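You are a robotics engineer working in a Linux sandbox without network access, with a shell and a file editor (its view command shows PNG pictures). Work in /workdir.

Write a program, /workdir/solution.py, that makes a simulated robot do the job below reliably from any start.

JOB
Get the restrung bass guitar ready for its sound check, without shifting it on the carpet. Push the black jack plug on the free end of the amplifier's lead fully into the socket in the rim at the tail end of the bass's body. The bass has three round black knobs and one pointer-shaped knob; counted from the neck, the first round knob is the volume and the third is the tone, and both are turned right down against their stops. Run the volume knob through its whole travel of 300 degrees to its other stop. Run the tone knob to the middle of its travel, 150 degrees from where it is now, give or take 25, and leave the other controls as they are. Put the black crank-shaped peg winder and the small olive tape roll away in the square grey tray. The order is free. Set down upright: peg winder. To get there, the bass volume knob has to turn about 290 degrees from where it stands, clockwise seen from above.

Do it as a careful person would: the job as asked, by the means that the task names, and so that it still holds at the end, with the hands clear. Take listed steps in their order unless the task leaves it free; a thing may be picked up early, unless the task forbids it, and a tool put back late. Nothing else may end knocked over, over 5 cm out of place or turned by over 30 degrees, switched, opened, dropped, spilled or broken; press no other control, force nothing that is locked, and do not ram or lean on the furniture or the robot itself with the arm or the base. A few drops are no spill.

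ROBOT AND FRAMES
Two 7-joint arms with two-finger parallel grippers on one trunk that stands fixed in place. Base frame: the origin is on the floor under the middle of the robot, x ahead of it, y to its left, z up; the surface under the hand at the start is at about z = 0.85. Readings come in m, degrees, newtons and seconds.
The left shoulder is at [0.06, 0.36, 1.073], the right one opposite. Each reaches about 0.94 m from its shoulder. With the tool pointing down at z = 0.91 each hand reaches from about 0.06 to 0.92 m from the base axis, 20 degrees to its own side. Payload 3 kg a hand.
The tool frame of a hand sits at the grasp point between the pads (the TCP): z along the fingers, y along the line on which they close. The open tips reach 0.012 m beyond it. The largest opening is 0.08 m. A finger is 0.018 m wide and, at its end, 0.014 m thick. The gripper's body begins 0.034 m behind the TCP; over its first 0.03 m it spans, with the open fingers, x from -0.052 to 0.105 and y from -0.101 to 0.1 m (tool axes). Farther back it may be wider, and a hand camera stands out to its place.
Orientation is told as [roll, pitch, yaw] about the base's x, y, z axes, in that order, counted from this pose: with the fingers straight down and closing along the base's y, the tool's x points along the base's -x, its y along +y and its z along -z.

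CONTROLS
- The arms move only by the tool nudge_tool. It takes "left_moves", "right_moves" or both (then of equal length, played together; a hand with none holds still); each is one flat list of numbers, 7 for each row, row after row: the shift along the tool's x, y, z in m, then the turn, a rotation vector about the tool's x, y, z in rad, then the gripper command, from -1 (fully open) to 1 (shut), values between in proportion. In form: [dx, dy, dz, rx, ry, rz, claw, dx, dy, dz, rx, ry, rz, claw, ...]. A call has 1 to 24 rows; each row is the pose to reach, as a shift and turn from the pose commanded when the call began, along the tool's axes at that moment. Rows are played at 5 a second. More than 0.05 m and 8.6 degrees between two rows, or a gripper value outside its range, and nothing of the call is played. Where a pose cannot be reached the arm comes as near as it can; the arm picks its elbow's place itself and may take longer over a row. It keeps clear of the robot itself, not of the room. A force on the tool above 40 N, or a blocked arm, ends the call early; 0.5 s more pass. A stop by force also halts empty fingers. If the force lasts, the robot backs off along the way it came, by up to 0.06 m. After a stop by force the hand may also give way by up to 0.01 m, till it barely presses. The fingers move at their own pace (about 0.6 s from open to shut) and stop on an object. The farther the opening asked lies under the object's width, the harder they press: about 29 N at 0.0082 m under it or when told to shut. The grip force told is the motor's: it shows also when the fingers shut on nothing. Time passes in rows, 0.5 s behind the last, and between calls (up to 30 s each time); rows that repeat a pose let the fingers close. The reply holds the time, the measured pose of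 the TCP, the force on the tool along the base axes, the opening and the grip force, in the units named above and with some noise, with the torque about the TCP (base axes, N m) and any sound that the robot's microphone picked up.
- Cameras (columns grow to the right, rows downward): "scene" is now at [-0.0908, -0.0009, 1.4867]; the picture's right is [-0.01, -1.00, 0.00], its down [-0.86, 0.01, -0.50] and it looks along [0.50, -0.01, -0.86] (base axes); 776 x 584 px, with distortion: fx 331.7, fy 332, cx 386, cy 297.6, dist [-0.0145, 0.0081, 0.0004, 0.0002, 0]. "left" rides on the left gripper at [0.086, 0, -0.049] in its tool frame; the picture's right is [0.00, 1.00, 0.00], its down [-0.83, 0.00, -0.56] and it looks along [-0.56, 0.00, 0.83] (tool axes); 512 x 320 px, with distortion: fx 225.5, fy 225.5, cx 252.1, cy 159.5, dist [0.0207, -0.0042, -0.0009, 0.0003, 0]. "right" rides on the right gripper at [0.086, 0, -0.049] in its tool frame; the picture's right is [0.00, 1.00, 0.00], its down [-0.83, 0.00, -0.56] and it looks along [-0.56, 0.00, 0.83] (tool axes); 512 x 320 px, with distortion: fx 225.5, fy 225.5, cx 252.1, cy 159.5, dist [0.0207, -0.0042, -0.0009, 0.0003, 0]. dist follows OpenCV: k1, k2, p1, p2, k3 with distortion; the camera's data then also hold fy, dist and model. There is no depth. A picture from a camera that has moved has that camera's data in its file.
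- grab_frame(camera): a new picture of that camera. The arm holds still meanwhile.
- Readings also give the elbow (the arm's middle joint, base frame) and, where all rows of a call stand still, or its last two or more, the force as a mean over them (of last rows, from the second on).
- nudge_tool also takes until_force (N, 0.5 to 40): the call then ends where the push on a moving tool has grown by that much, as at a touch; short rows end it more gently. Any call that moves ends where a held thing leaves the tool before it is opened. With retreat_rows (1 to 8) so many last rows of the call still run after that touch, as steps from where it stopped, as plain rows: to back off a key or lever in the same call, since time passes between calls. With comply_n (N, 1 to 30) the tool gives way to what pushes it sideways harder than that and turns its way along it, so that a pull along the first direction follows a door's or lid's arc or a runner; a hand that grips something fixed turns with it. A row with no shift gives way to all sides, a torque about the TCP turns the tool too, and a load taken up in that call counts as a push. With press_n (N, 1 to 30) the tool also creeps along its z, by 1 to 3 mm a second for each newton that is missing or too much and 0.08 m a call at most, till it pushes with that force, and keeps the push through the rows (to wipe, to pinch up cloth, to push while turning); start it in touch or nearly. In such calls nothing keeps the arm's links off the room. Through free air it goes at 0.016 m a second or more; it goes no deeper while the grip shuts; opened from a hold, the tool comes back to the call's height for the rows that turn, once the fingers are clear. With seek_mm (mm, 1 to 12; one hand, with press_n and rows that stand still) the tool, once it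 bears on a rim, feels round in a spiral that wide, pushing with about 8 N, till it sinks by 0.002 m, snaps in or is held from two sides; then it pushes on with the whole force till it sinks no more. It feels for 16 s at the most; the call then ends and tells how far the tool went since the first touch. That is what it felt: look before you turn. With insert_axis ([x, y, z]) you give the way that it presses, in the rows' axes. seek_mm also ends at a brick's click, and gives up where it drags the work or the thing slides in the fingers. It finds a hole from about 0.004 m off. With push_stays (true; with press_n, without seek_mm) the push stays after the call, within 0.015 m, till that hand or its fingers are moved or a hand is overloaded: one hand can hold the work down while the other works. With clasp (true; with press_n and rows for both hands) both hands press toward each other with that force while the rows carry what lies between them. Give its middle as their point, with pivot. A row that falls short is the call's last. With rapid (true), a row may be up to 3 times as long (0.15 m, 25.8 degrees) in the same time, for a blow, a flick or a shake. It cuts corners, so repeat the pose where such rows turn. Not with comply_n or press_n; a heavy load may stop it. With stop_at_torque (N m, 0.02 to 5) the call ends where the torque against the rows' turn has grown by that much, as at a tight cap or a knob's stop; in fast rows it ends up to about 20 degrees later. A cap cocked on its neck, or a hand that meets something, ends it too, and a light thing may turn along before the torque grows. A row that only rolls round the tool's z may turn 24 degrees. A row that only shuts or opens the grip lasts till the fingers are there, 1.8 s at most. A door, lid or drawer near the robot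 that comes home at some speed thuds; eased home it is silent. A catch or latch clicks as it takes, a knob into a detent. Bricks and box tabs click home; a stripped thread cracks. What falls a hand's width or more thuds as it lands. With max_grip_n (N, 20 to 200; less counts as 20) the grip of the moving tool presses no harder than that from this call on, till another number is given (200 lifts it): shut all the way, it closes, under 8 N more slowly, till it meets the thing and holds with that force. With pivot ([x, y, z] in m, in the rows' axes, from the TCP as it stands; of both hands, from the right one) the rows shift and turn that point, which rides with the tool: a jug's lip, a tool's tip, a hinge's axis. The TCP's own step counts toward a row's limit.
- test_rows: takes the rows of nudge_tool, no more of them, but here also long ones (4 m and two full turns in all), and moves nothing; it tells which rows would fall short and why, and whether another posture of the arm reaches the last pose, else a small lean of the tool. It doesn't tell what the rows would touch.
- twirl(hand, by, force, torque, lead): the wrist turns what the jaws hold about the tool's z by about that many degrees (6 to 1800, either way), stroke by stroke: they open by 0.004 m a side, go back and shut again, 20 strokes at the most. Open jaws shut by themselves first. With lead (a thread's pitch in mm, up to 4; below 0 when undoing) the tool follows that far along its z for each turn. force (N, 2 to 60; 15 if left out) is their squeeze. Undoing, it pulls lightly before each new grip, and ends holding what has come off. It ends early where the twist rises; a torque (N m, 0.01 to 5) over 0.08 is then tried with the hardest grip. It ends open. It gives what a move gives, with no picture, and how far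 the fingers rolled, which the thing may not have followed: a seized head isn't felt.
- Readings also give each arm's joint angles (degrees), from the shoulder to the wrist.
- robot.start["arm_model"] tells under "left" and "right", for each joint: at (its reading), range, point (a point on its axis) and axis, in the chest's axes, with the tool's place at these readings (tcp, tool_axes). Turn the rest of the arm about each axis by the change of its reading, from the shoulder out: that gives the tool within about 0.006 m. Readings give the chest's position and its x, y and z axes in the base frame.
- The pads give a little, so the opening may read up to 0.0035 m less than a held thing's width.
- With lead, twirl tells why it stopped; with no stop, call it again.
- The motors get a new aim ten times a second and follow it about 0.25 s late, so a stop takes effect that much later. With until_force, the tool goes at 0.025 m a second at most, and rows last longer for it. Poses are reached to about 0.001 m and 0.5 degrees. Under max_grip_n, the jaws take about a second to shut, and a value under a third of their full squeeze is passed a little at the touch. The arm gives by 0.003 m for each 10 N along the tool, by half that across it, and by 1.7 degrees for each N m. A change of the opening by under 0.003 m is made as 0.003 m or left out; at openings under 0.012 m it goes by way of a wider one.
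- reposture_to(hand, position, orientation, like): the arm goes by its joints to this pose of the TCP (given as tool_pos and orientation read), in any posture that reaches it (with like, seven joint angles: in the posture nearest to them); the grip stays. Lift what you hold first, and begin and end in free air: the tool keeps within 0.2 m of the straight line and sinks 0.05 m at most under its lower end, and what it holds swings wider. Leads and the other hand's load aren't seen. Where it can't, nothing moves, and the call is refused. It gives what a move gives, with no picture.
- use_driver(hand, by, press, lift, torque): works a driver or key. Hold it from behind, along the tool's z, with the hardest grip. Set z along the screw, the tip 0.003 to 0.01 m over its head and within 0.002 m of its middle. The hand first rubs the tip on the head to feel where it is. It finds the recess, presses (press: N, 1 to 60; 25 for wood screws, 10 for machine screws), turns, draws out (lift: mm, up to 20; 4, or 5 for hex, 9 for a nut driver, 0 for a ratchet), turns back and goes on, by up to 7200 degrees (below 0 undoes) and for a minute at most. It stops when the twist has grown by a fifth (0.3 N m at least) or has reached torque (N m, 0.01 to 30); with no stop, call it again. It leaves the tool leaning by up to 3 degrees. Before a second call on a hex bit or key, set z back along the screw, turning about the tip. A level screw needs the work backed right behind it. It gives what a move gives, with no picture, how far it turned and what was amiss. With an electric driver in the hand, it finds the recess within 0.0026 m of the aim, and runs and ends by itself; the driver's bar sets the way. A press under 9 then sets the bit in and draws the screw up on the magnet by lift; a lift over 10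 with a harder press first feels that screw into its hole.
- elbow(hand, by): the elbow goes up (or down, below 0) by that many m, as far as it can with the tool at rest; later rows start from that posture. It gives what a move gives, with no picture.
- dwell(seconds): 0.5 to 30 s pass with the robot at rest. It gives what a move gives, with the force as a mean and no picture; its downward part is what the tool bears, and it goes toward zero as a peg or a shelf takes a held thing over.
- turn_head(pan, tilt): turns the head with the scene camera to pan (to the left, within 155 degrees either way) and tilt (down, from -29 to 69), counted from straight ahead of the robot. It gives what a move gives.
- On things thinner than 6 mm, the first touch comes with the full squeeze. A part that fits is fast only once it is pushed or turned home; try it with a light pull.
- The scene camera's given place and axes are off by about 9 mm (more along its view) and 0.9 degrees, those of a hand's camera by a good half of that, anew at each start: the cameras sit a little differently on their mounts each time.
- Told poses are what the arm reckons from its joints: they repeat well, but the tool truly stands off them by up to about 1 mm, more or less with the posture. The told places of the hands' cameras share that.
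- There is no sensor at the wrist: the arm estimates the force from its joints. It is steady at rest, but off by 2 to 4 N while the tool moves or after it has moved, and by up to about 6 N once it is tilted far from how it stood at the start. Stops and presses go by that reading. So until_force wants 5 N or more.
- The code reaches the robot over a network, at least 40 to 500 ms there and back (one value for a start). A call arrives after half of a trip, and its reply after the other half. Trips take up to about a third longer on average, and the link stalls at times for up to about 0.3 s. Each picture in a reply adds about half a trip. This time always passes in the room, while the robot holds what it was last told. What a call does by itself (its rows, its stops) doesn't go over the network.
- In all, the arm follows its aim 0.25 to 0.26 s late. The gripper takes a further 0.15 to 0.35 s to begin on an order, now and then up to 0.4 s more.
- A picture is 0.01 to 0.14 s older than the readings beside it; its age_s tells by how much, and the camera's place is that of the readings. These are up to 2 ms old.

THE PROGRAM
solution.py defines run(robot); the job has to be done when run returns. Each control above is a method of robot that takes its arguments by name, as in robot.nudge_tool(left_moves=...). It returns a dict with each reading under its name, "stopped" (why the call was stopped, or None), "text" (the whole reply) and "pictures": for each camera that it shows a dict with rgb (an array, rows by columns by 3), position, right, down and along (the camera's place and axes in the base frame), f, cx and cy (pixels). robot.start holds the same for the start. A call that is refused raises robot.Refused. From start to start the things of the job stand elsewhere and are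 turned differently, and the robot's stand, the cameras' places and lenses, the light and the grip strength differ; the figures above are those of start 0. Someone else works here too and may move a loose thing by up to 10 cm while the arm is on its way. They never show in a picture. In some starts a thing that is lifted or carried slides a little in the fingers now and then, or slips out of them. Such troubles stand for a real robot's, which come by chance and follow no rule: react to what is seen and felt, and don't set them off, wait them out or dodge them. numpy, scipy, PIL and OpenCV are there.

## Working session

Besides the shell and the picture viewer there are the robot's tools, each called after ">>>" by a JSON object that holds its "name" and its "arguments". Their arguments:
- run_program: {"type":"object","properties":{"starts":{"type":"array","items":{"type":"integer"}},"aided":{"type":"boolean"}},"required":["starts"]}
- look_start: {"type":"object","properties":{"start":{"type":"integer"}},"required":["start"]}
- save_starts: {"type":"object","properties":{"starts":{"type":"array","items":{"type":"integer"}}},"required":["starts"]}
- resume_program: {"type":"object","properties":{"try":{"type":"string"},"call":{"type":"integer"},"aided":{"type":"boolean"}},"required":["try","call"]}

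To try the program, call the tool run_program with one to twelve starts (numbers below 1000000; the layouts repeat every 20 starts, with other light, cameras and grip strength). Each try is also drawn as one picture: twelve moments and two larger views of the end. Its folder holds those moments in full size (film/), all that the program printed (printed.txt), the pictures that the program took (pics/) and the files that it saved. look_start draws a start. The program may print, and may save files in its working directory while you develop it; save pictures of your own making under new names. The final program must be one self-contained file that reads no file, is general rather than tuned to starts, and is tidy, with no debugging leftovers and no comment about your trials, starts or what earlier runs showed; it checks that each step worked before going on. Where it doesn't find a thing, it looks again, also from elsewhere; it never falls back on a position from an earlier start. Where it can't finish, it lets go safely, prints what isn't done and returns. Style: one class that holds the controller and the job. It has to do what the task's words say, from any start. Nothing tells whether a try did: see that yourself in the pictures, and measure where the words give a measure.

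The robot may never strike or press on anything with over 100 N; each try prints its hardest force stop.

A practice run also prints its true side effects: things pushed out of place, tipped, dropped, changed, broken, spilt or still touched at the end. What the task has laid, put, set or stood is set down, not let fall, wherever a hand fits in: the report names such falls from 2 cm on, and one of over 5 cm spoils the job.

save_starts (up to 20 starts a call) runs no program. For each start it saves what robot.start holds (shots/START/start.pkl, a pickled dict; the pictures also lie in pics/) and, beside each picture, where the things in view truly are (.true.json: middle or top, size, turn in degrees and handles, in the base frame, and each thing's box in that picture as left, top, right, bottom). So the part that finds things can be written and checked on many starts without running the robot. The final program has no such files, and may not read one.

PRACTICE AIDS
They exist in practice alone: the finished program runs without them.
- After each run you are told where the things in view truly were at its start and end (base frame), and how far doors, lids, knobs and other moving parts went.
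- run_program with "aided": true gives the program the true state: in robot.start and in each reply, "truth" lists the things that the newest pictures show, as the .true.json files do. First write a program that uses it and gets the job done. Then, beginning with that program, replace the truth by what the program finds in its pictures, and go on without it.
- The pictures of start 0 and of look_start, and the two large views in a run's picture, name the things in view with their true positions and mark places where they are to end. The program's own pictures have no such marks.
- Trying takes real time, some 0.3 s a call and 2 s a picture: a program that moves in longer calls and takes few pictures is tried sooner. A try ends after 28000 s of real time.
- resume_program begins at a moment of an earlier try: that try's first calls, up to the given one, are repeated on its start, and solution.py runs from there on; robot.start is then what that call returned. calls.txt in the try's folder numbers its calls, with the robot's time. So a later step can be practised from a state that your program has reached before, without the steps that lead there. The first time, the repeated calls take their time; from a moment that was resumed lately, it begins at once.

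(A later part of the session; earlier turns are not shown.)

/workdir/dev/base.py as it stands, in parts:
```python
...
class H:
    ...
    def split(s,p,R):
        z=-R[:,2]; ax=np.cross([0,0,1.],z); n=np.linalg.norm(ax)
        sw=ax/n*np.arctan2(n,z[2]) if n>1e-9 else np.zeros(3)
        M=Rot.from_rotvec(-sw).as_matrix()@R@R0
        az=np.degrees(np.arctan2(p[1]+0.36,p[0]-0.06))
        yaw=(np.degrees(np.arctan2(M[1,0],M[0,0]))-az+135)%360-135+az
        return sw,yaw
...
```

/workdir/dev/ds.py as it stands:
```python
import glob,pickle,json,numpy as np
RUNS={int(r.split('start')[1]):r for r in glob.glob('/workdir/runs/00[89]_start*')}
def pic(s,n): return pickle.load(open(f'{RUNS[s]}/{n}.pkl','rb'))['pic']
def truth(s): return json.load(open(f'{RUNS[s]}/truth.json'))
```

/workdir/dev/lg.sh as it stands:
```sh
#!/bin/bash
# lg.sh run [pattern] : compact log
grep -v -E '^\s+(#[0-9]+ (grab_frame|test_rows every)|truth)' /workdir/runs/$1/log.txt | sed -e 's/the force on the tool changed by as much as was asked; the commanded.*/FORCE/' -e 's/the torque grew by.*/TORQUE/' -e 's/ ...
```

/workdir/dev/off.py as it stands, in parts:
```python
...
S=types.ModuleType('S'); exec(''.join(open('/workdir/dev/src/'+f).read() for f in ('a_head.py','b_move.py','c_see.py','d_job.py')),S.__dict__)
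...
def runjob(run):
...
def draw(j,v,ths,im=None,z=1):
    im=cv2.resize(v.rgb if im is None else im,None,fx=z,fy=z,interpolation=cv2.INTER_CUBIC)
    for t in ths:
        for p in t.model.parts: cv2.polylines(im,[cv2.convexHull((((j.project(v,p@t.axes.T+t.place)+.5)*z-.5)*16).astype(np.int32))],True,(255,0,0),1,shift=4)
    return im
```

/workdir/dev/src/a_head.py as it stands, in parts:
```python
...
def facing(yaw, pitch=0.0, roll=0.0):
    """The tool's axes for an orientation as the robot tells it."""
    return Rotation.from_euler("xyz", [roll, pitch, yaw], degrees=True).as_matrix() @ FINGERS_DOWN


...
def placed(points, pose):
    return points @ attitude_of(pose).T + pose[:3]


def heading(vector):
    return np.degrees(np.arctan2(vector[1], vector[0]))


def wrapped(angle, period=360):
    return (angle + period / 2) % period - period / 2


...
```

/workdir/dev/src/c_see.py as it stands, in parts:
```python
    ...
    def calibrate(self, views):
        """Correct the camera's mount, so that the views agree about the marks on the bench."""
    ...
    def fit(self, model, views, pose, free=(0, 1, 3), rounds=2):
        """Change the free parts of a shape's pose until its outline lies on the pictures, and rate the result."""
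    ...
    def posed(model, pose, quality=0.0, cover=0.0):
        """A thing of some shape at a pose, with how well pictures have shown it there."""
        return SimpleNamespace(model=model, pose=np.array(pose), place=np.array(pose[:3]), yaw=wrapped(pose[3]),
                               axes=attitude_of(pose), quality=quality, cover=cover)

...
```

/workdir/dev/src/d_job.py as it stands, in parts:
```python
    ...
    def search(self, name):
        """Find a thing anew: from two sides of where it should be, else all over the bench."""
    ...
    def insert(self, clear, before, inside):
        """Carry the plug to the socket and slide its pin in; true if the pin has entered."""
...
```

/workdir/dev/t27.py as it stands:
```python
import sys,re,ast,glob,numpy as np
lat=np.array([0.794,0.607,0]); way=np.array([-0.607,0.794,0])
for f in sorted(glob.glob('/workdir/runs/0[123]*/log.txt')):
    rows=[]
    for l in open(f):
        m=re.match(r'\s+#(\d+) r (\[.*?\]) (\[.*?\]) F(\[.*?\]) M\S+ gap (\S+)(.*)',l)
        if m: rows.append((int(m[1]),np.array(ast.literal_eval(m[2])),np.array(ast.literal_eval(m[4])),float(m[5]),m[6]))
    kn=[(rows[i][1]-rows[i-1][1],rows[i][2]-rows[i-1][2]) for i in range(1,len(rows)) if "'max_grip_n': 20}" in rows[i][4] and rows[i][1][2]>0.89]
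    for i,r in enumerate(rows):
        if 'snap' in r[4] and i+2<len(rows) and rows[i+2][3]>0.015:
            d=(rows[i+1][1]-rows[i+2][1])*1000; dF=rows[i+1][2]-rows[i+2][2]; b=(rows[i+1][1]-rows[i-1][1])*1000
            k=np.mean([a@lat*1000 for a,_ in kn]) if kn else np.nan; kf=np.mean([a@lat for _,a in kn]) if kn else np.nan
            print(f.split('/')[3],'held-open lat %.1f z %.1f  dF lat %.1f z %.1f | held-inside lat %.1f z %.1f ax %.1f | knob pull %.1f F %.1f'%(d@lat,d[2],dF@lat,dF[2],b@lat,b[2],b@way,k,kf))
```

>>> {"name": "run_program", "arguments": {"starts": [103,56,44,79,49,45], "aided": true}}

```text
start 103: the program ran to its end; ended at 191 s after 89 calls; force stops 0; side effects: none; picture: runs/033_start103/film.png
truly, at the start (base frame, m): black jack plug middle [0.583, -0.35, 0.856], turned -90.0 degrees; bass guitar middle [0.566, 0.294, 0.911], turned 38.0 degrees; bass volume knob middle [0.675, -0.051, 0.904], turned to 0.0 degrees (shut 0.0, open 300.0); bass tone knob middle [0.684, -0.137, 0.898], turned to 0.0 degrees (shut 0.0, open 300.0); peg winder middle [0.458, -0.418, 0.887], turned 8.0 degrees; grey tray top [0.388, -0.522, 0.854], turned -80.0 degrees; olive masking tape roll middle [0.59, -0.652, 0.859], turned 79.0 degrees; silver jack plug middle [0.808, -0.526, 1.053], turned -90.0 degrees; grey tray middle [0.388, -0.522, 0.862], turned -80.0 degrees; pot nut spanner middle [0.58, -0.525, 0.851], turned -88.0 degrees; amplifier volume knob middle [0.82, -0.572, 1.053], turned to 0.0 degrees (shut 0.0, open 300.0); pickup selector switch middle [0.508, 0.182, 0.927], turned to 0.0 degrees (shut -22.0, open 22.0); orange guitar pick middle [0.628, -0.515, 0.851], turned -121.0 degrees; instrument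 lead middle [0.654, -0.369, 0.886]; white guitar pick middle [0.628, -0.555, 0.851], turned -85.0 degrees; bass boost knob middle [0.684, -0.094, 0.901], turned to 20.0 degrees (shut 0.0, open 300.0)
truly, at the end (base frame, m): black jack plug middle [0.73, -0.207, 0.868], turned 39.0 degrees; bass guitar middle [0.566, 0.295, 0.911], turned 38.0 degrees; bass volume knob middle [0.674, -0.051, 0.904], turned to 0.0 degrees (shut 0.0, open 300.0); bass tone knob middle [0.684, -0.137, 0.898], turned to 0.0 degrees (shut 0.0, open 300.0); peg winder middle [0.458, -0.418, 0.887], turned 8.0 degrees; grey tray top [0.388, -0.522, 0.854], turned -80.0 degrees; olive masking tape roll middle [0.59, -0.652, 0.859], turned 79.0 degrees; filter pointer knob middle [0.667, -0.175, 0.894], turned to 135.0 degrees (shut 0.0, open 150.0); bass boost knob middle [0.684, -0.094, 0.901], turned to 20.0 degrees (shut 0.0, open 300.0); contact cleaner spray button middle [0.929, -0.064, 0.974], slid to -0.0 (shut 0.0, open 0.003); instrument lead middle [0.719, -0.357, 0.888]; contact cleaner can middle [0.929, -0.064, 0.907], turned -70.0 degrees; silver jack plug middle [0.808, -0.526, 1.053], turned -90.0 degrees; purple guitar pick middle [0.943, 0.058, 1.007], turned -90.0 degrees; copper desoldering braid middle [0.843, 0.021, 0.853]; black guitar pick middle [0.949, 0.076, 1.006], turned 110.0 degrees
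truly, parts that move: bass volume knob turns from 0 (shut) to 300 (open) degrees: 0 at the start, 0 to 0 on the way, 0 at the end; bass tone knob turns from 0 (shut) to 300 (open) degrees: 0 at the start, 0 to 0 on the way, 0 at the end; amplifier volume knob turns from 0 (shut) to 300 (open) degrees: 0 at the start, 0 to 0 on the way, 0 at the end; pickup selector switch turns from -22 (shut) to 22 (open) degrees: 0 at the start, 0 to 0 on the way, 0 at the end; bass boost knob turns from 0 (shut) to 300 (open) degrees: 20 at the start, 20 to 20 on the way, 20 at the end; amplifier power switch turns from -22 (shut) to 22 (open) degrees: -22 at the start, -22 to -22 on the way, -22 at the end; filter pointer knob turns from 0 (shut) to 150 (open) degrees: 135 at the start, 135 to 135 on the way, 135 at the end; preamp switch turns from -22 (shut) to 22 (open) degrees: 22 at the start, 22 to 22 on the way, 22 at the end

start 56: the program ran to its end; ended at 373 s after 164 calls; force stops 0; side effects: none; picture: runs/033_start56/film.png
truly, at the start (base frame, m): black jack plug middle [0.683, -0.4, 0.856], turned -90.0 degrees; bass guitar middle [0.667, 0.244, 0.911], turned 38.0 degrees; bass volume knob middle [0.775, -0.102, 0.904], turned to 0.0 degrees (shut 0.0, open 300.0); bass tone knob middle [0.784, -0.187, 0.898], turned to 0.0 degrees (shut 0.0, open 300.0); peg winder middle [0.683, -0.487, 0.887], turned 39.0 degrees; grey tray top [0.469, -0.537, 0.854], turned 24.0 degrees; olive masking tape roll middle [0.441, -0.68, 0.859], turned 99.0 degrees; pickup selector switch middle [0.608, 0.132, 0.927], turned to 0.0 degrees (shut -22.0, open 22.0)
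truly, at the end (base frame, m): black jack plug middle [0.683, -0.4, 0.856], turned -90.0 degrees; bass guitar middle [0.667, 0.244, 0.911], turned 38.0 degrees; bass volume knob middle [0.775, -0.102, 0.904], turned to 0.0 degrees (shut 0.0, open 300.0); bass tone knob middle [0.784, -0.187, 0.898], turned to 0.0 degrees (shut 0.0, open 300.0); peg winder middle [0.662, -0.511, 0.887], turned 31.0 degrees; grey tray top [0.469, -0.537, 0.854], turned 24.0 degrees; olive masking tape roll middle [0.441, -0.68, 0.859], turned 99.0 degrees; instrument lead middle [0.754, -0.419, 0.886]; filter pointer knob middle [0.768, -0.226, 0.894], turned to 135.0 degrees (shut 0.0, open 150.0); silver jack plug middle [0.908, -0.576, 1.053], turned -90.0 degrees; orange guitar pick middle [0.728, -0.565, 0.851], turned -122.0 degrees; pot nut spanner middle [0.68, -0.575, 0.851], turned -88.0 degrees; white guitar pick middle [0.728, -0.605, 0.851], turned -86.0 degrees; bass boost knob middle [0.784, -0.145, 0.901], turned to 20.0 degrees (shut 0.0, open 300.0); grey tray middle [0.469, -0.537, 0.862], turned 24.0 degrees; bench amplifier middle [1.0, -0.66, 0.996], turned -90.0 degrees
truly, parts that move: bass volume knob turns from 0 (shut) to 300 (open) degrees: 0 at the start, 0 to 0 on the way, 0 at the end; bass tone knob turns from 0 (shut) to 300 (open) degrees: 0 at the start, 0 to 0 on the way, 0 at the end; pickup selector switch turns from -22 (shut) to 22 (open) degrees: 0 at the start, 0 to 0 on the way, 0 at the end; amplifier volume knob turns from 0 (shut) to 300 (open) degrees: 0 at the start, 0 to 0 on the way, 0 at the end; filter pointer knob turns from 0 (shut) to 150 (open) degrees: 135 at the start, 135 to 135 on the way, 135 at the end; bass boost knob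 turns from 0 (shut) to 300 (open) degrees: 20 at the start, 20 to 20 on the way, 20 at the end; preamp switch turns from -22 (shut) to 22 (open) degrees: 22 at the start, 22 to 22 on the way, 22 at the end
Not done: plugging the lead in: the plug is not home in the socket

start 44: the program ran to its end; ended at 108 s after 54 calls; force stops 0; side effects: none; picture: runs/033_start44/film.png
truly, at the start (base frame, m): black jack plug middle [0.633, -0.4, 0.856], turned -90.0 degrees; bass guitar middle [0.617, 0.244, 0.911], turned 38.0 degrees; bass volume knob middle [0.725, -0.102, 0.904], turned to 0.0 degrees (shut 0.0, open 300.0); bass tone knob middle [0.734, -0.187, 0.898], turned to 0.0 degrees (shut 0.0, open 300.0); peg winder middle [0.408, -0.469, 0.887], turned -141.0 degrees; grey tray top [0.466, -0.603, 0.854], turned 130.0 degrees; olive masking tape roll middle [0.451, -0.77, 0.859], turned -168.0 degrees; grey tray middle [0.466, -0.603, 0.862], turned 130.0 degrees
truly, at the end (base frame, m): black jack plug middle [0.78, -0.256, 0.868], turned 39.0 degrees; bass guitar middle [0.615, 0.244, 0.911], turned 38.0 degrees; bass volume knob middle [0.724, -0.101, 0.904], turned to 0.0 degrees (shut 0.0, open 300.0); bass tone knob middle [0.734, -0.187, 0.898], turned to 0.0 degrees (shut 0.0, open 300.0); peg winder middle [0.408, -0.469, 0.887], turned -141.0 degrees; grey tray top [0.466, -0.603, 0.854], turned 130.0 degrees; filter pointer knob middle [0.718, -0.225, 0.894], turned to 135.0 degrees (shut 0.0, open 150.0); bass boost knob middle [0.734, -0.144, 0.901], turned to 20.0 degrees (shut 0.0, open 300.0); contact cleaner spray button middle [0.979, -0.114, 0.974], slid to -0.0 (shut 0.0, open 0.003); instrument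 lead middle [0.768, -0.405, 0.887]; contact cleaner can middle [0.979, -0.114, 0.907], turned -70.0 degrees; purple guitar pick middle [0.993, 0.007, 1.007], turned -90.0 degrees; silver jack plug middle [0.858, -0.576, 1.053], turned -90.0 degrees; copper desoldering braid middle [0.893, -0.029, 0.853]; green guitar pick middle [0.98, 0.034, 1.006], turned -70.0 degrees; black guitar pick middle [0.999, 0.025, 1.006], turned 110.0 degrees
truly, parts that move: bass volume knob turns from 0 (shut) to 300 (open) degrees: 0 at the start, 0 to 0 on the way, 0 at the end; bass tone knob turns from 0 (shut) to 300 (open) degrees: 0 at the start, 0 to 0 on the way, 0 at the end; amplifier volume knob turns from 0 (shut) to 300 (open) degrees: 0 at the start, 0 to 0 on the way, 0 at the end; filter pointer knob turns from 0 (shut) to 150 (open) degrees: 135 at the start, 135 to 135 on the way, 135 at the end; bass boost knob turns from 0 (shut) to 300 (open) degrees: 20 at the start, 20 to 20 on the way, 20 at the end; pickup selector switch turns from -22 (shut) to 22 (open) degrees: 0 at the start, 0 to 0 on the way, 0 at the end; contact cleaner spray button slides from 0 (shut) to 3 (open) mm: -0 at the start, -0 to -0 on the way, -0 at the end; preamp switch turns from -22 (shut) to 22 (open) degrees: 22 at the start, 22 to 22 on the way, 22 at the end

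start 79: the program ran to its end; ended at 115 s after 54 calls; force stops 0; side effects: none; picture: runs/033_start79/film.png
truly, at the start (base frame, m): black jack plug middle [0.633, -0.35, 0.856], turned -90.0 degrees; bass guitar middle [0.616, 0.294, 0.911], turned 38.0 degrees; bass volume knob middle [0.725, -0.051, 0.904], turned to 0.0 degrees (shut 0.0, open 300.0); bass tone knob middle [0.734, -0.137, 0.898], turned to 0.0 degrees (shut 0.0, open 300.0); peg winder middle [0.573, -0.687, 0.887], turned 166.0 degrees; grey tray top [0.405, -0.536, 0.854], turned -32.0 degrees; olive masking tape roll middle [0.584, -0.726, 0.859], turned -93.0 degrees; pickup selector switch middle [0.558, 0.182, 0.927], turned to 0.0 degrees (shut -22.0, open 22.0); grey tray middle [0.405, -0.536, 0.862], turned -32.0 degrees
truly, at the end (base frame, m): black jack plug middle [0.778, -0.207, 0.868], turned 38.0 degrees; bass guitar middle [0.616, 0.295, 0.911], turned 38.0 degrees; bass volume knob middle [0.723, -0.051, 0.904], turned to 0.0 degrees (shut 0.0, open 300.0); bass tone knob middle [0.733, -0.137, 0.898], turned to 0.0 degrees (shut 0.0, open 300.0); peg winder middle [0.573, -0.687, 0.887], turned 166.0 degrees; grey tray top [0.405, -0.536, 0.854], turned -32.0 degrees; filter pointer knob middle [0.716, -0.175, 0.894], turned to 135.0 degrees (shut 0.0, open 150.0); bass boost knob middle [0.733, -0.094, 0.901], turned to 20.0 degrees (shut 0.0, open 300.0); contact cleaner spray button middle [0.979, -0.064, 0.974], slid to -0.0 (shut 0.0, open 0.003); instrument lead middle [0.765, -0.359, 0.887]; contact cleaner can middle [0.979, -0.064, 0.907], turned -70.0 degrees; silver jack plug middle [0.858, -0.526, 1.053], turned -90.0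 degrees; purple guitar pick middle [0.993, 0.058, 1.007], turned -90.0 degrees; copper desoldering braid middle [0.893, 0.021, 0.853]; green guitar pick middle [0.98, 0.084, 1.006], turned -70.0 degrees; black guitar pick middle [0.999, 0.076, 1.006], turned 110.0 degrees
truly, parts that move: bass volume knob turns from 0 (shut) to 300 (open) degrees: 0 at the start, 0 to 0 on the way, 0 at the end; bass tone knob turns from 0 (shut) to 300 (open) degrees: 0 at the start, 0 to 0 on the way, 0 at the end; pickup selector switch turns from -22 (shut) to 22 (open) degrees: 0 at the start, 0 to 0 on the way, 0 at the end; amplifier power switch turns from -22 (shut) to 22 (open) degrees: -22 at the start, -22 to -22 on the way, -22 at the end; amplifier volume knob turns from 0 (shut) to 300 (open) degrees: 0 at the start, 0 to 0 on the way, 0 at the end; filter pointer knob turns from 0 (shut) to 150 (open) degrees: 135 at the start, 135 to 135 on the way, 135 at the end; bass boost knob turns from 0 (shut) to 300 (open) degrees: 20 at the start, 20 to 20 on the way, 20 at the end; contact cleaner spray button slides from 0 (shut) to 3 (open) mm: -0 at the start, -0 to -0 on the way, -0 at the end

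start 49: the program ran to its end; ended at 107 s after 54 calls; force stops 0; side effects: none; picture: runs/033_start49/film.png
truly, at the start (base frame, m): black jack plug middle [0.633, -0.4, 0.856], turned -90.0 degrees; bass guitar middle [0.616, 0.244, 0.911], turned 38.0 degrees; bass volume knob middle [0.725, -0.101, 0.904], turned to 0.0 degrees (shut 0.0, open 300.0); bass tone knob middle [0.734, -0.187, 0.898], turned to 0.0 degrees (shut 0.0, open 300.0); peg winder middle [0.697, -0.486, 0.887], turned 5.0 degrees; grey tray top [0.403, -0.74, 0.854], turned 148.0 degrees; olive masking tape roll middle [0.477, -0.469, 0.859], turned 154.0 degrees; pickup selector switch middle [0.558, 0.132, 0.927], turned to 0.0 degrees (shut -22.0, open 22.0)
truly, at the end (base frame, m): black jack plug middle [0.78, -0.257, 0.868], turned 38.0 degrees; bass guitar middle [0.616, 0.244, 0.911], turned 38.0 degrees; bass volume knob middle [0.724, -0.101, 0.904], turned to 0.0 degrees (shut 0.0, open 300.0); bass tone knob middle [0.734, -0.187, 0.898], turned to 0.0 degrees (shut 0.0, open 300.0); peg winder middle [0.697, -0.486, 0.887], turned 5.0 degrees; olive masking tape roll middle [0.477, -0.469, 0.859], turned 154.0 degrees; filter pointer knob middle [0.718, -0.225, 0.894], turned to 135.0 degrees (shut 0.0, open 150.0); bass boost knob middle [0.734, -0.144, 0.901], turned to 20.0 degrees (shut 0.0, open 300.0); instrument lead middle [0.768, -0.405, 0.887]; contact cleaner can middle [0.979, -0.114, 0.907], turned -70.0 degrees; silver jack plug middle [0.858, -0.576, 1.053], turned -90.0 degrees; purple guitar pick middle [0.993, 0.008, 1.007], turned -90.0 degrees; copper desoldering braid middle [0.893, -0.029, 0.853]; black guitar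 pick middle [0.999, 0.026, 1.006], turned 110.0 degrees; green guitar pick middle [0.98, 0.034, 1.006], turned -70.0 degrees; desoldering wick spool middle [0.974, -0.046, 0.867], turned 40.0 degrees
truly, parts that move: bass volume knob turns from 0 (shut) to 300 (open) degrees: 0 at the start, 0 to 0 on the way, 0 at the end; bass tone knob turns from 0 (shut) to 300 (open) degrees: 0 at the start, 0 to 0 on the way, 0 at the end; pickup selector switch turns from -22 (shut) to 22 (open) degrees: 0 at the start, 0 to 0 on the way, 0 at the end; amplifier volume knob turns from 0 (shut) to 300 (open) degrees: 0 at the start, 0 to 0 on the way, 0 at the end; filter pointer knob turns from 0 (shut) to 150 (open) degrees: 135 at the start, 135 to 135 on the way, 135 at the end; bass boost knob turns from 0 (shut) to 300 (open) degrees: 20 at the start, 20 to 20 on the way, 20 at the end; preamp switch turns from -22 (shut) to 22 (open) degrees: 22 at the start, 22 to 22 on the way, 22 at the end

start 45: the program ran to its end; ended at 120 s after 54 calls; force stops 0; side effects: none; picture: runs/033_start45/film.png
truly, at the start (base frame, m): black jack plug middle [0.633, -0.35, 0.856], turned -90.0 degrees; bass guitar middle [0.616, 0.294, 0.911], turned 38.0 degrees; bass volume knob middle [0.725, -0.051, 0.904], turned to 0.0 degrees (shut 0.0, open 300.0); bass tone knob middle [0.734, -0.137, 0.898], turned to 0.0 degrees (shut 0.0, open 300.0); peg winder middle [0.42, -0.411, 0.887], turned -122.0 degrees; grey tray top [0.583, -0.695, 0.854], turned -89.0 degrees; olive masking tape roll middle [0.483, -0.668, 0.859], turned 93.0 degrees; pickup selector switch middle [0.558, 0.182, 0.927], turned to 0.0 degrees (shut -22.0, open 22.0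); bass boost knob middle [0.734, -0.094, 0.901], turned to 20.0 degrees (shut 0.0, open 300.0); filter pointer knob middle [0.718, -0.175, 0.894], turned to 135.0 degrees (shut 0.0, open 150.0)
truly, at the end (base frame, m): black jack plug middle [0.779, -0.207, 0.868], turned 38.0 degrees; bass guitar middle [0.616, 0.294, 0.911], turned 38.0 degrees; bass volume knob middle [0.724, -0.051, 0.904], turned to 0.0 degrees (shut 0.0, open 300.0); bass tone knob middle [0.733, -0.137, 0.898], turned to 0.0 degrees (shut 0.0, open 300.0); peg winder middle [0.42, -0.411, 0.887], turned -122.0 degrees; grey tray top [0.583, -0.695, 0.854], turned -89.0 degrees; filter pointer knob middle [0.717, -0.175, 0.894], turned to 135.0 degrees (shut 0.0, open 150.0); bass boost knob middle [0.734, -0.094, 0.901], turned to 20.0 degrees (shut 0.0, open 300.0); instrument lead middle [0.767, -0.356, 0.887]; contact cleaner can middle [0.979, -0.064, 0.907], turned -70.0 degrees; silver jack plug middle [0.858, -0.526, 1.053], turned -90.0 degrees; purple guitar pick middle [0.993, 0.058, 1.007], turned -90.0 degrees; copper desoldering braid middle [0.893, 0.021, 0.853]; green guitar pick middle [0.98, 0.084, 1.006], turned -70.0 degrees; black guitar pick middle [0.999, 0.076, 1.006], turned 110.0 degrees; desoldering wick spool middle [0.974, 0.004, 0.867], turned 40.0 degrees
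truly, parts that move: bass volume knob turns from 0 (shut) to 300 (open) degrees: 0 at the start, 0 to 0 on the way, 0 at the end; bass tone knob turns from 0 (shut) to 300 (open) degrees: 0 at the start, 0 to 0 on the way, 0 at the end; pickup selector switch turns from -22 (shut) to 22 (open) degrees: 0 at the start, 0 to 0 on the way, 0 at the end; bass boost knob turns from 0 (shut) to 300 (open) degrees: 20 at the start, 20 to 20 on the way, 20 at the end; filter pointer knob turns from 0 (shut) to 150 (open) degrees: 135 at the start, 135 to 135 on the way, 135 at the end; amplifier volume knob turns from 0 (shut) to 300 (open) degrees: 0 at the start, 0 to 0 on the way, 0 at the end; preamp switch turns from -22 (shut) to 22 (open) degrees: 22 at the start, 22 to 22 on the way, 22 at the end
```

```bash
cd /workdir/dev; W=150 ./lg.sh 033_start56 | awk '/find_socket/{p++} p==1' | head -14; echo; W=150 ./lg.sh 033_start103 | awk '/find_socket/{p++} p>=1' | grep -E "find_socket|take_plug|insert|push_home|until_force': [68]|press_n': 2|left the|home\(" | grep -v " l " | sed -e "s/'insert_axis': \[-1,0,0\]//"; python3 t27.py | grep ^033
```

```text
   65.0 find_socket() -> [[0.8205,-0.243,0.8693],arr]
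   #27 r [0.8311,-0.2757,0.9593] [-0.1,-12.3,107.9] F[0.5,-0.1,-0.7] M0.19 gap 0.0802 J-6,56,19  
   #28 r [0.6872,-0.3992,0.9605] [0.2,-0.1,-0.8] F[1.5,1.1,-0.5] M0.35 gap 0.0802 J-4,20,1  
   72.1 still_there([plug]) -> True
           = Thing([0.6981,-0.3994,0.85] -1 q0.76 c282)
   #30 r [0.6868,-0.3996,0.888] [-1.1,-0.1,-0.3] F[2.4,2.7,8.6] M0.23 gap 0.0285 J-4,26,0  
   #32 r [0.6887,-0.3981,0.8868] [-2.0,-0.5,0.0] F[1.1,2.5,2.1] M0.16 gap 0.0285 J-3,27,0 {'until_force': 8} stopped in row 3 (right hand): FORCE
   #33 r [0.6888,-0.398,0.8874] [-1.7,-0.4,0.1] F[1.4,1.6,2.0] M0.18 gap 0.0285 J-3,27,0 {'until_force': 8} stopped in row 3 (right hand): FORCE
   #34 r [0.6869,-0.4007,0.9588] [0.9,0.1,-0.8] F[1.6,-0.3,-1.0] M0.14 gap 0.0285 J-5,20,1  
   80.3 take([plug]) -> False
           = Thing([0.6981,-0.3994,0.85] -1 q0.76 c282)
   80.3 take_plug() -> None
   #35 r [0.6982,-0.3997,0.9599] [0.2,0.1,89.3] F[1.5,0.7,-0.7] M0.03 gap 0.0802 J-15,23,13  
   #37 r [0.6984,-0.3991,0.9604] [0.2,-0.1,-70.1] F[1.5,0.4,-0.9] M0.09 gap 0.0802 J4,22,-9  

   58.7 find_socket() -> [[0.7185,-0.195,0.8693],arr]
   #32 r [0.584,-0.3511,0.8642] [0.2,-0.1,0.1] F[-0.2,0.2,1.1] M0.15 gap 0.0285 J-26,17,26 {'until_force': 8} 
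   70.4 take_plug() -> [-0.0429,0.0,0.0081]
   #37 r [0.7295,-0.21,0.876] [-0.1,-3.4,128.1] F[-0.2,0.0,-0.6] M0.07 gap 0.0109 J-23,48,44 {'until_force': 8} 
   78.9 insert() -> True
   #41 r [0.7245,-0.2054,0.8772] [-0.3,-2.7,127.1] F[18.2,-15.0,-4.2] M-0.26 gap 0.0109 J-23,47,44 {'press_n': 24,} 
   #42 r [0.7254,-0.2048,0.877] [-0.1,-3.4,128.1] F[0.2,-2.6,-0.7] M-0.06 gap 0.0109 J-23,47,44 {'press_n': 2,} 
   #43 r [0.7297,-0.2097,0.8768] [-0.1,-3.4,128.1] F[-1.6,0.2,-0.7] M0.02 gap 0.0109 J-23,48,44 {'until_force': 6} 
   99.5 push_home() -> False
  136.3 find_socket() -> [[0.7184,-0.1944,0.8693],arr]
   #67 r [0.5851,-0.3537,0.8634] [-0.2,0.1,4.1] F[-1.2,0.2,2.5] M0.11 gap 0.0282 J-33,19,32 {'until_force': 8} 
  148.6 take_plug() -> [-0.0421,0.0,0.0072]
   #72 r [0.73,-0.2074,0.8756] [0.0,-3.5,127.9] F[2.3,0.4,-0.4] M-0.04 gap 0.0112 J-26,51,49 {'until_force': 8} 
  157.1 insert() -> True
   #76 r [0.7286,-0.2048,0.876] [-0.3,-2.9,127.4] F[24.2,-11.6,-3.5] M0.03 gap 0.0112 J-26,50,49 {'press_n': 24,} heard: snap
   #77 r [0.7288,-0.2049,0.8758] [-0.1,-3.3,127.9] F[5.4,-0.2,-1.4] M-0.02 gap 0.0112 J-26,50,49 {'press_n': 2,} 
  175.4 push_home() -> True
  187.2 plug_is_home() -> True
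033_start103 held-open lat 0.1 z -0.1  dF lat 4.9 z -1.3 | held-inside lat 0.6 z 0.2 ax 2.7 | knob pull nan F nan
033_start44 held-open lat -1.3 z -0.7  dF lat -3.2 z -0.8 | held-inside lat -1.5 z -0.4 ax 3.9 | knob pull nan F nan
033_start45 held-open lat 0.8 z 0.0  dF lat 1.5 z -1.9 | held-inside lat 0.2 z 0.2 ax 2.9 | knob pull nan F nan
033_start49 held-open lat -0.1 z -0.1  dF lat -1.1 z -3.9 | held-inside lat -1.1 z -0.4 ax 7.5 | knob pull nan F nan
033_start79 held-open lat 0.0 z -0.1  dF lat -0.1 z -1.1 | held-inside lat -0.3 z -0.3 ax 3.0 | knob pull nan F nan
```

```bash
cd /workdir/dev; cat > t29.py <<'EOF'
from off import *
import ast
lat=np.array([0.794,0.607,0]); way=np.array([-0.607,0.794,0]); ims=[]
for run in sys.argv[1:]:
    j,V,sv=runjob(run); L=open(f'/workdir/runs/{run}/log.txt').read().split('\n'); ns=sorted(V); held=False; last=[]
    for i,l in enumerate(L):
        m=re.match(r'\s+#(\d+) r (\[.*?\]) (\[.*?\])',l)
        if m: P=np.array(ast.literal_eval(m[2])); o=ast.literal_eval(m[3]); A=S.facing(o[2],o[1],o[0])
        m=re.search(r'find_socket\(\) -> \[(\[.*?\])',l)
        if m:
            mouth=np.array(ast.literal_eval(m[1])); j.calibrate([V[n] for n in last[-4:-2]]); sviews=[V[n] for n in last[-2:]]
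            print(run,'mouth',mouth,'single views lat',[round(float((j.fit(S.SOCKET,[v],(*mouth,127.4),(0,1)).place-mouth)@lat*1000),1) for v in sviews],'mount',np.round(j.mount*[1000,1000,1000,1,1,1],1))
        m=re.search(r'take_plug\(\) -> (\[.*?\])',l)
        if m: tip=np.array(ast.literal_eval(m[1])); held=True; k=0
        if 'insert()' in l: held=False
        m=re.match(r'\s+#(\d+) grab',l)
        if m:
            last.append(int(m[1]))
            tr=re.search(r'jack (\[.*?\])',L[i+1]); tr=np.array(ast.literal_eval(tr[1])) if tr else None
            if held:
                k+=1; v=V[int(m[1])]; yaw=S.heading(-A[:,0]); front=P+A@(tip+[S.PIN_LENGTH,0,S.BARREL_RADIUS])
                pose=np.array([*front,yaw,o[1],0]); b=j.fit(S.PLUG,[v],pose,(0,1)); c=j.fit(S.PLUG,[v],pose,(0,1,3))
                loc=lambda t:np.round((S.placed(np.array([S.PIN_LENGTH/2,0,S.BARREL_RADIUS]),t.pose)-S.placed(np.array([S.PIN_LENGTH/2,0,S.BARREL_RADIUS]),pose))@A*1000,1)
                print('   pic',k,'pin offset in tool',loc(b),'q%.2f'%b.quality,loc(c),'yaw %.1f'%S.wrapped(c.yaw-yaw),'true plug in tool',np.round((tr-P)@A*1000,1),end='')
                ths=[c]
                if k==2:
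                    r=j.fit(S.SOCKET,[v],(*mouth,127.4),(0,1)); ths.append(r); print(' ring lat %.1f ax %.1f q%.2f'%((r.place-mouth)@lat*1000,(r.place-mouth)@way*1000,r.quality),end='')
                print(); ims.append(cv2.resize(draw(j,v,ths,z=3)[270:870,556:956],None,fx=0.6,fy=0.6,interpolation=cv2.INTER_AREA))
cv2.imwrite('/tmp/m.png',np.vstack([np.hstack((ims+[ims[0]*0]*6)[k:k+6]) for k in range(0,len(ims),6)])[...,::-1])
EOF
python3 t29.py 033_start103 033_start44 033_start45 033_start49 033_start79
```

```text
033_start103 mouth [ 0.7185 -0.195   0.8693] single views lat [0.1, -0.2] mount [ 2.8  1.2 -2.2 -0.9  0.6  0.7]
   pic 1 pin offset in tool [18.4  0.4 -0. ] q0.58 [18.5 -0.4 -0. ] yaw -1.2 true plug in tool [ 1.9 -0.7  8.3]
   pic 2 pin offset in tool [ 7.   1.9 -0.4] q0.00 [ 7.   1.9 -0.4] yaw -0.2 true plug in tool [ 1.8 -0.1  8.6] ring lat 0.0 ax 0.0 q0.00
033_start103 mouth [ 0.7184 -0.1944  0.8693] single views lat [0.3, -0.3] mount [ 2.8  1.1 -2.3 -0.9  0.6  0.7]
   pic 1 pin offset in tool [18.6  1.   0. ] q0.62 [18.6  1.7  0. ] yaw 1.0 true plug in tool [ 2.1 -0.1  7.4]
   pic 2 pin offset in tool [10.1  2.  -0.6] q0.50 [11.2  4.3 -0.7] yaw 2.4 true plug in tool [1.7 0.  7.8] ring lat 0.0 ax 0.0 q0.00
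033_start44 mouth [ 0.7704 -0.2415  0.8693] single views lat [0.4, -0.4] mount [ 4.4  0.9 -5.2 -0.2  0.2  0. ]
   pic 1 pin offset in tool [16.8  2.8  0.1] q0.54 [16.3  0.3  0.1] yaw -2.6 true plug in tool [ 2.4 -1.1  6.7]
   pic 2 pin offset in tool [ 9.8 -0.8 -0.5] q0.00 [ 7.7 -1.5 -0.4] yaw -0.4 true plug in tool [2.5 0.6 8.1] ring lat 0.0 ax 0.0 q0.00
033_start45 mouth [ 0.7685 -0.1948  0.8693] single views lat [0.3, -0.8] mount [ 4.  -6.  -5.2  0.3  0.5  0.3]
   pic 1 pin offset in tool [12.5 -0.2  0. ] q0.53 [12.7 -0.2  0. ] yaw -0.2 true plug in tool [1.3 0.  7.1]
   pic 2 pin offset in tool [ 8.3  2.3 -0.5] q0.00 [ 9.5  2.5 -0.6] yaw -0.4 true plug in tool [ 1.8 -0.3  7.7] ring lat 0.0 ax 0.0 q0.00
033_start49 mouth [ 0.771  -0.2443  0.8693] single views lat [0.4, -0.3] mount [-0.2  1.8 -2.6  0.4 -0.   0.2]
   pic 1 pin offset in tool [14.8  0.8 -0. ] q0.63 [14.6  0.  -0. ] yaw -1.2 true plug in tool [ 2.8 -0.5  7.6]
   pic 2 pin offset in tool [ 9.2 -0.5 -0.5] q0.00 [ 7.4 -0.4 -0.4] yaw 0.6 true plug in tool [ 3.5 -0.3  7.7] ring lat 0.0 ax 0.0 q0.00
033_start79 mouth [ 0.7685 -0.1942  0.8693] single views lat [0.4, -0.4] mount [  2.6  -5.4 -14.4  -0.4   0.3  -0.1]
   pic 1 pin offset in tool [17.4  1.7  0. ] q0.53 [12.9  1.6  0. ] yaw 1.2 true plug in tool [ 1.2 -0.5  7. ]
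   pic 2 pin offset in tool [ 7.4  1.8 -0.4] q0.00 [ 7.4  1.8 -0.4] yaw 0.0 true plug in tool [1.6 0.2 6.4] ring lat 0.0 ax 0.0 q0.00
```

View /tmp/m.png

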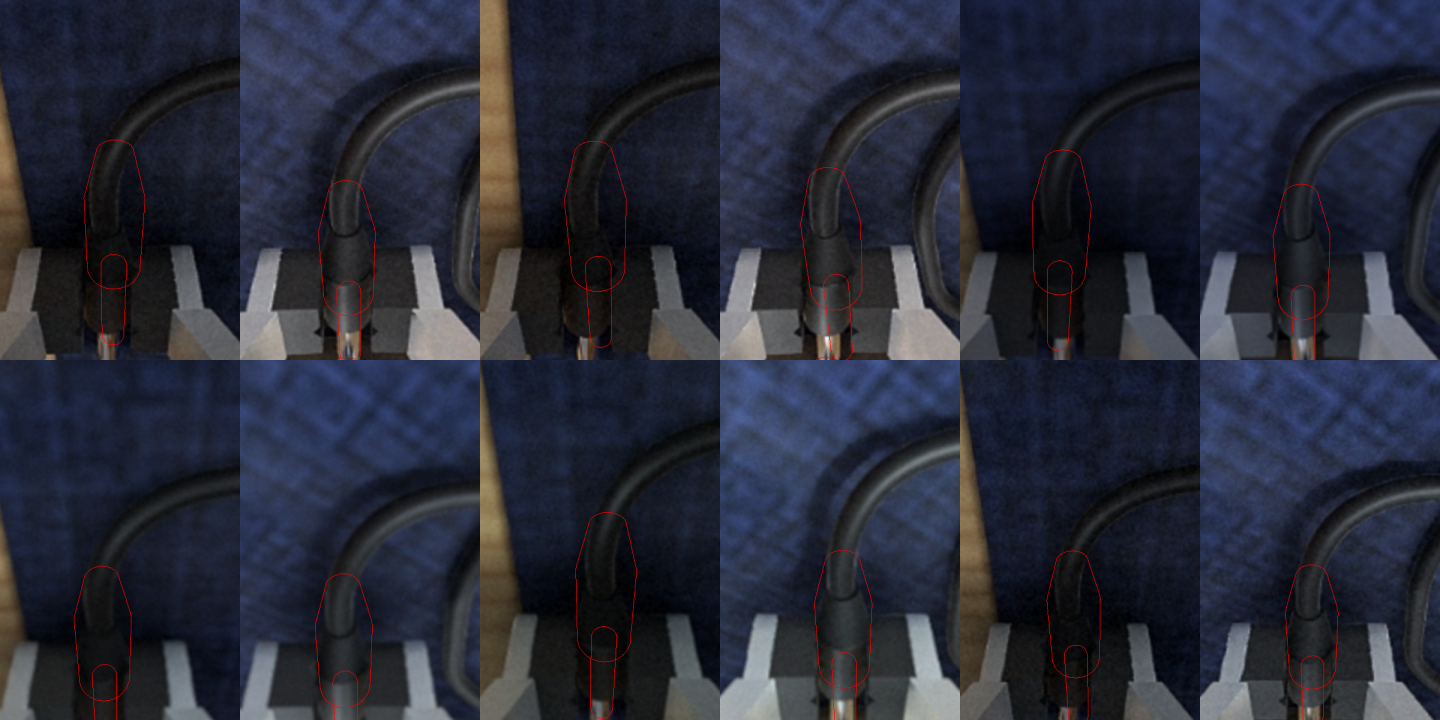

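```bash
cd /workdir/dev; python3 - <<'EOF'
import re
s=open('t29.py').read()
s=s.replace("cv2.resize(draw(j,v,ths,z=3)[270:870,556:956],None,fx=0.6,fy=0.6,interpolation=cv2.INTER_AREA)","draw(j,v,[j.posed(S.PLUG,pose)]+([j.posed(S.SOCKET,(*mouth,127.4))] if k==2 else []),z=3)[690:960,640:880]").replace("print(","(lambda *a,**k:0)(")
exec(s.replace("sys.argv[1:]","'033_start103 033_start44 033_start45 033_start49 033_start79'.split()"))
EOF
```

```text
(no output)
```

View /tmp/m.png

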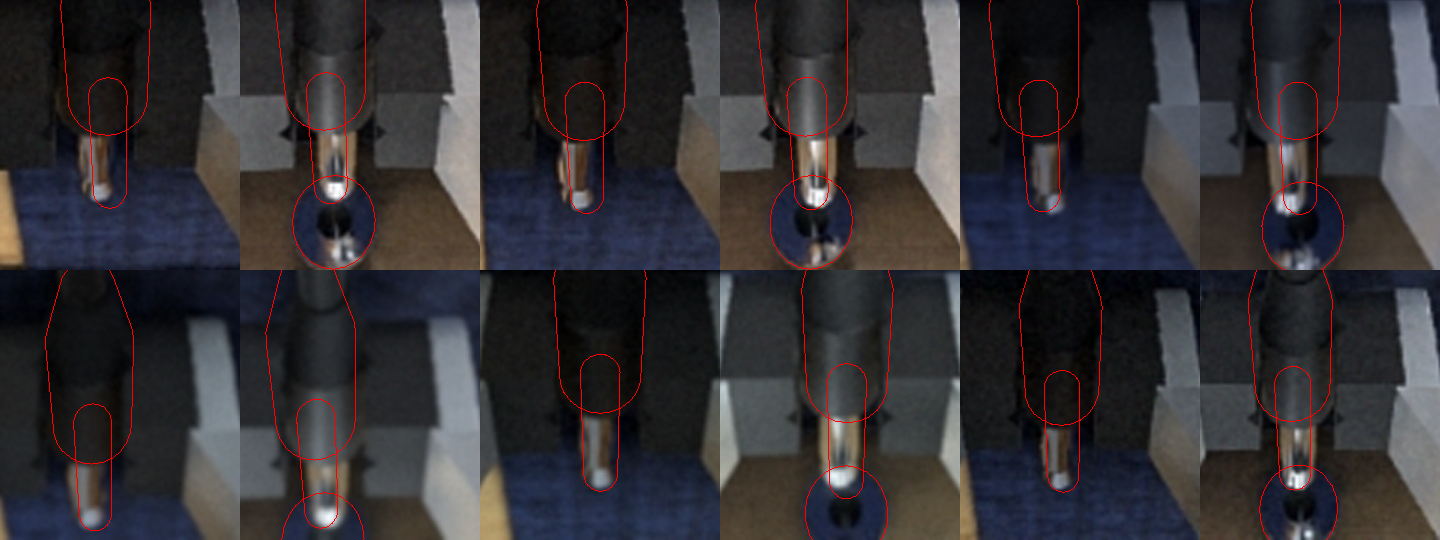

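```bash
cd /workdir/dev; cat > t30.py <<'EOF'
from off import *
import ast
T=np.array([[0, 1, 0], [-0.829, 0, -0.559], [-0.559, 0, 0.829]])
for run in sys.argv[1:]:
    j,V,sv=runjob(run); L=open(f'/workdir/runs/{run}/log.txt').read().split('\n'); out=[]
    for i,l in enumerate(L):
        m=re.match(r'\s+#(\d+) r (\[.*?\]) (\[.*?\])',l)
        if m: P=np.array(ast.literal_eval(m[2])); o=ast.literal_eval(m[3]); A=S.facing(o[2],o[1],o[0])
        m=re.match(r'\s+#(\d+) grab',l)
        if m:
            v=V[int(m[1])]; ax=v.axes@T; tcp=v.place-ax@[0.086,0,-0.049]
            out.append('%s:%s r%s'%(m[1],np.round((tcp-P)@A*1000,1),np.round(S.Rotation.from_matrix(A.T@ax).as_rotvec(degrees=True),1)))
    print(run,' '.join(out[5:17]))
EOF
python3 t30.py 033_start103 033_start44; W=150 ./lg.sh 033_start103 | grep -E "#(33|35|37|41|42|43|68|70|72|76|77) "; grep -A1 -E "#(34|36|69|71) grab" ../runs/033_start103/log.txt | cut -c1-80
```

```text
033_start103 13:[ 0.4 -2.1  0.5] r[-0.1 -0.2 -0.2] 16:[-0.   2.2  0.8] r[-0.1 -0.2  0. ] 18:[1.4 1.  0.2] r[-0.  -0.1 -0.2] 21:[-1.9 -1.   0.5] r[-0.  -0.2 -0.2] 24:[-0.3  2.  -0.2] r[ 0.1 -0.2  0.1] 26:[1.1 1.2 0. ] r[-0.  -0.3 -0.1] 29:[ 1.  -1.6  0.3] r[-0.  -0.1 -0.2] 31:[ 0.9 -1.6  0.1] r[-0.1 -0.2 -0. ] 34:[ 0.9 -1.8  0.2] r[-0.  -0.2  0. ] 36:[-0.1  1.7 -0.1] r[ 0.1 -0.3 -0. ] 53:[1.2 1.3 0. ] r[-0.  -0.2  0.1] 56:[-1.7 -1.4  0.2] r[-0.  -0.2 -0.1]
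033_start44 13:[-0.   1.9  0.1] r[ 0.  -0.3 -0.2] 16:[-0.  -1.6 -0. ] r[-0.1 -0.2 -0. ] 18:[-1.1 -0.6  0.9] r[ 0.  -0.2 -0.1] 21:[1.2 0.7 0.3] r[ 0.1 -0.3 -0.2] 24:[-0.5 -1.6  0.1] r[-0.1 -0.2 -0.1] 26:[-0.9 -1.   0.2] r[-0.1 -0.1 -0.1] 29:[-1.5  1.4  0.6] r[ 0.1 -0.1 -0.2] 31:[-0.3  1.2  0.5] r[ 0.1 -0.1 -0.1] 34:[-1.   1.5  0.3] r[ 0.1 -0.1 -0.1] 36:[-1.6 -1.7  1.1] r[-0.1 -0.2 -0.1] 49:[-1.7 -0.2  0.9] r[-0.1 -0.1 -0.1] 51:[ 0.3 -1.2  0. ] r[-0.  -0.2  0. ]
   #33 r [0.5839,-0.3513,0.8643] [0.2,-0.1,0.1] F[-0.4,0.0,1.2] M0.19 gap 0.0112 J-26,17,26 {'max_grip_n': 200} 
   #35 r [0.7521,-0.238,0.8737] [0.2,-3.0,127.6] F[-0.7,-0.6,0.2] M0.11 gap 0.0109 J-23,50,42  
   #37 r [0.7295,-0.21,0.876] [-0.1,-3.4,128.1] F[-0.2,0.0,-0.6] M0.07 gap 0.0109 J-23,48,44 {'until_force': 8} 
   #41 r [0.7245,-0.2054,0.8772] [-0.3,-2.7,127.1] F[18.2,-15.0,-4.2] M-0.26 gap 0.0109 J-23,47,44 {'press_n': 24,'insert_axis': [-1,0,0]} 
   #42 r [0.7254,-0.2048,0.877] [-0.1,-3.4,128.1] F[0.2,-2.6,-0.7] M-0.06 gap 0.0109 J-23,47,44 {'press_n': 2,'insert_axis': [-1,0,0]} 
   #43 r [0.7297,-0.2097,0.8768] [-0.1,-3.4,128.1] F[-1.6,0.2,-0.7] M0.02 gap 0.0109 J-23,48,44 {'until_force': 6} 
   #68 r [0.5851,-0.3537,0.8634] [-0.2,0.1,4.1] F[-1.1,0.2,2.5] M0.11 gap 0.0112 J-33,19,32 {'max_grip_n': 200} 
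   #70 r [0.7512,-0.238,0.8739] [-0.4,-3.2,127.4] F[-0.4,-0.5,0.0] M0.11 gap 0.0112 J-27,53,48  
   #72 r [0.73,-0.2074,0.8756] [0.0,-3.5,127.9] F[2.3,0.4,-0.4] M-0.04 gap 0.0112 J-26,51,49 {'until_force': 8} 
   #76 r [0.7286,-0.2048,0.876] [-0.3,-2.9,127.4] F[24.2,-11.6,-3.5] M0.03 gap 0.0112 J-26,50,49 {'press_n': 24,'insert_axis': [-1,0,0]} heard: snap
   #77 r [0.7288,-0.2049,0.8758] [-0.1,-3.3,127.9] F[5.4,-0.2,-1.4] M-0.02 gap 0.0112 J-26,50,49 {'press_n': 2,'insert_axis': [-1,0,0]} 
   #34 grab_frame 
        truth jack [0.582, -0.352, 0.856] -90.0 89; peg [0.458, -0.418, 0.887] 8
--
   #36 grab_frame 
        truth jack [0.753, -0.239, 0.865] 37.0 92; peg [0.458, -0.418, 0.887] 8.
--
   #69 grab_frame 
        truth jack [0.583, -0.354, 0.856] -86.0 90; peg [0.458, -0.418, 0.887] 8
--
   #71 grab_frame 
        truth jack [0.752, -0.239, 0.866] 37.0 93; peg [0.458, -0.418, 0.887] 8.
```

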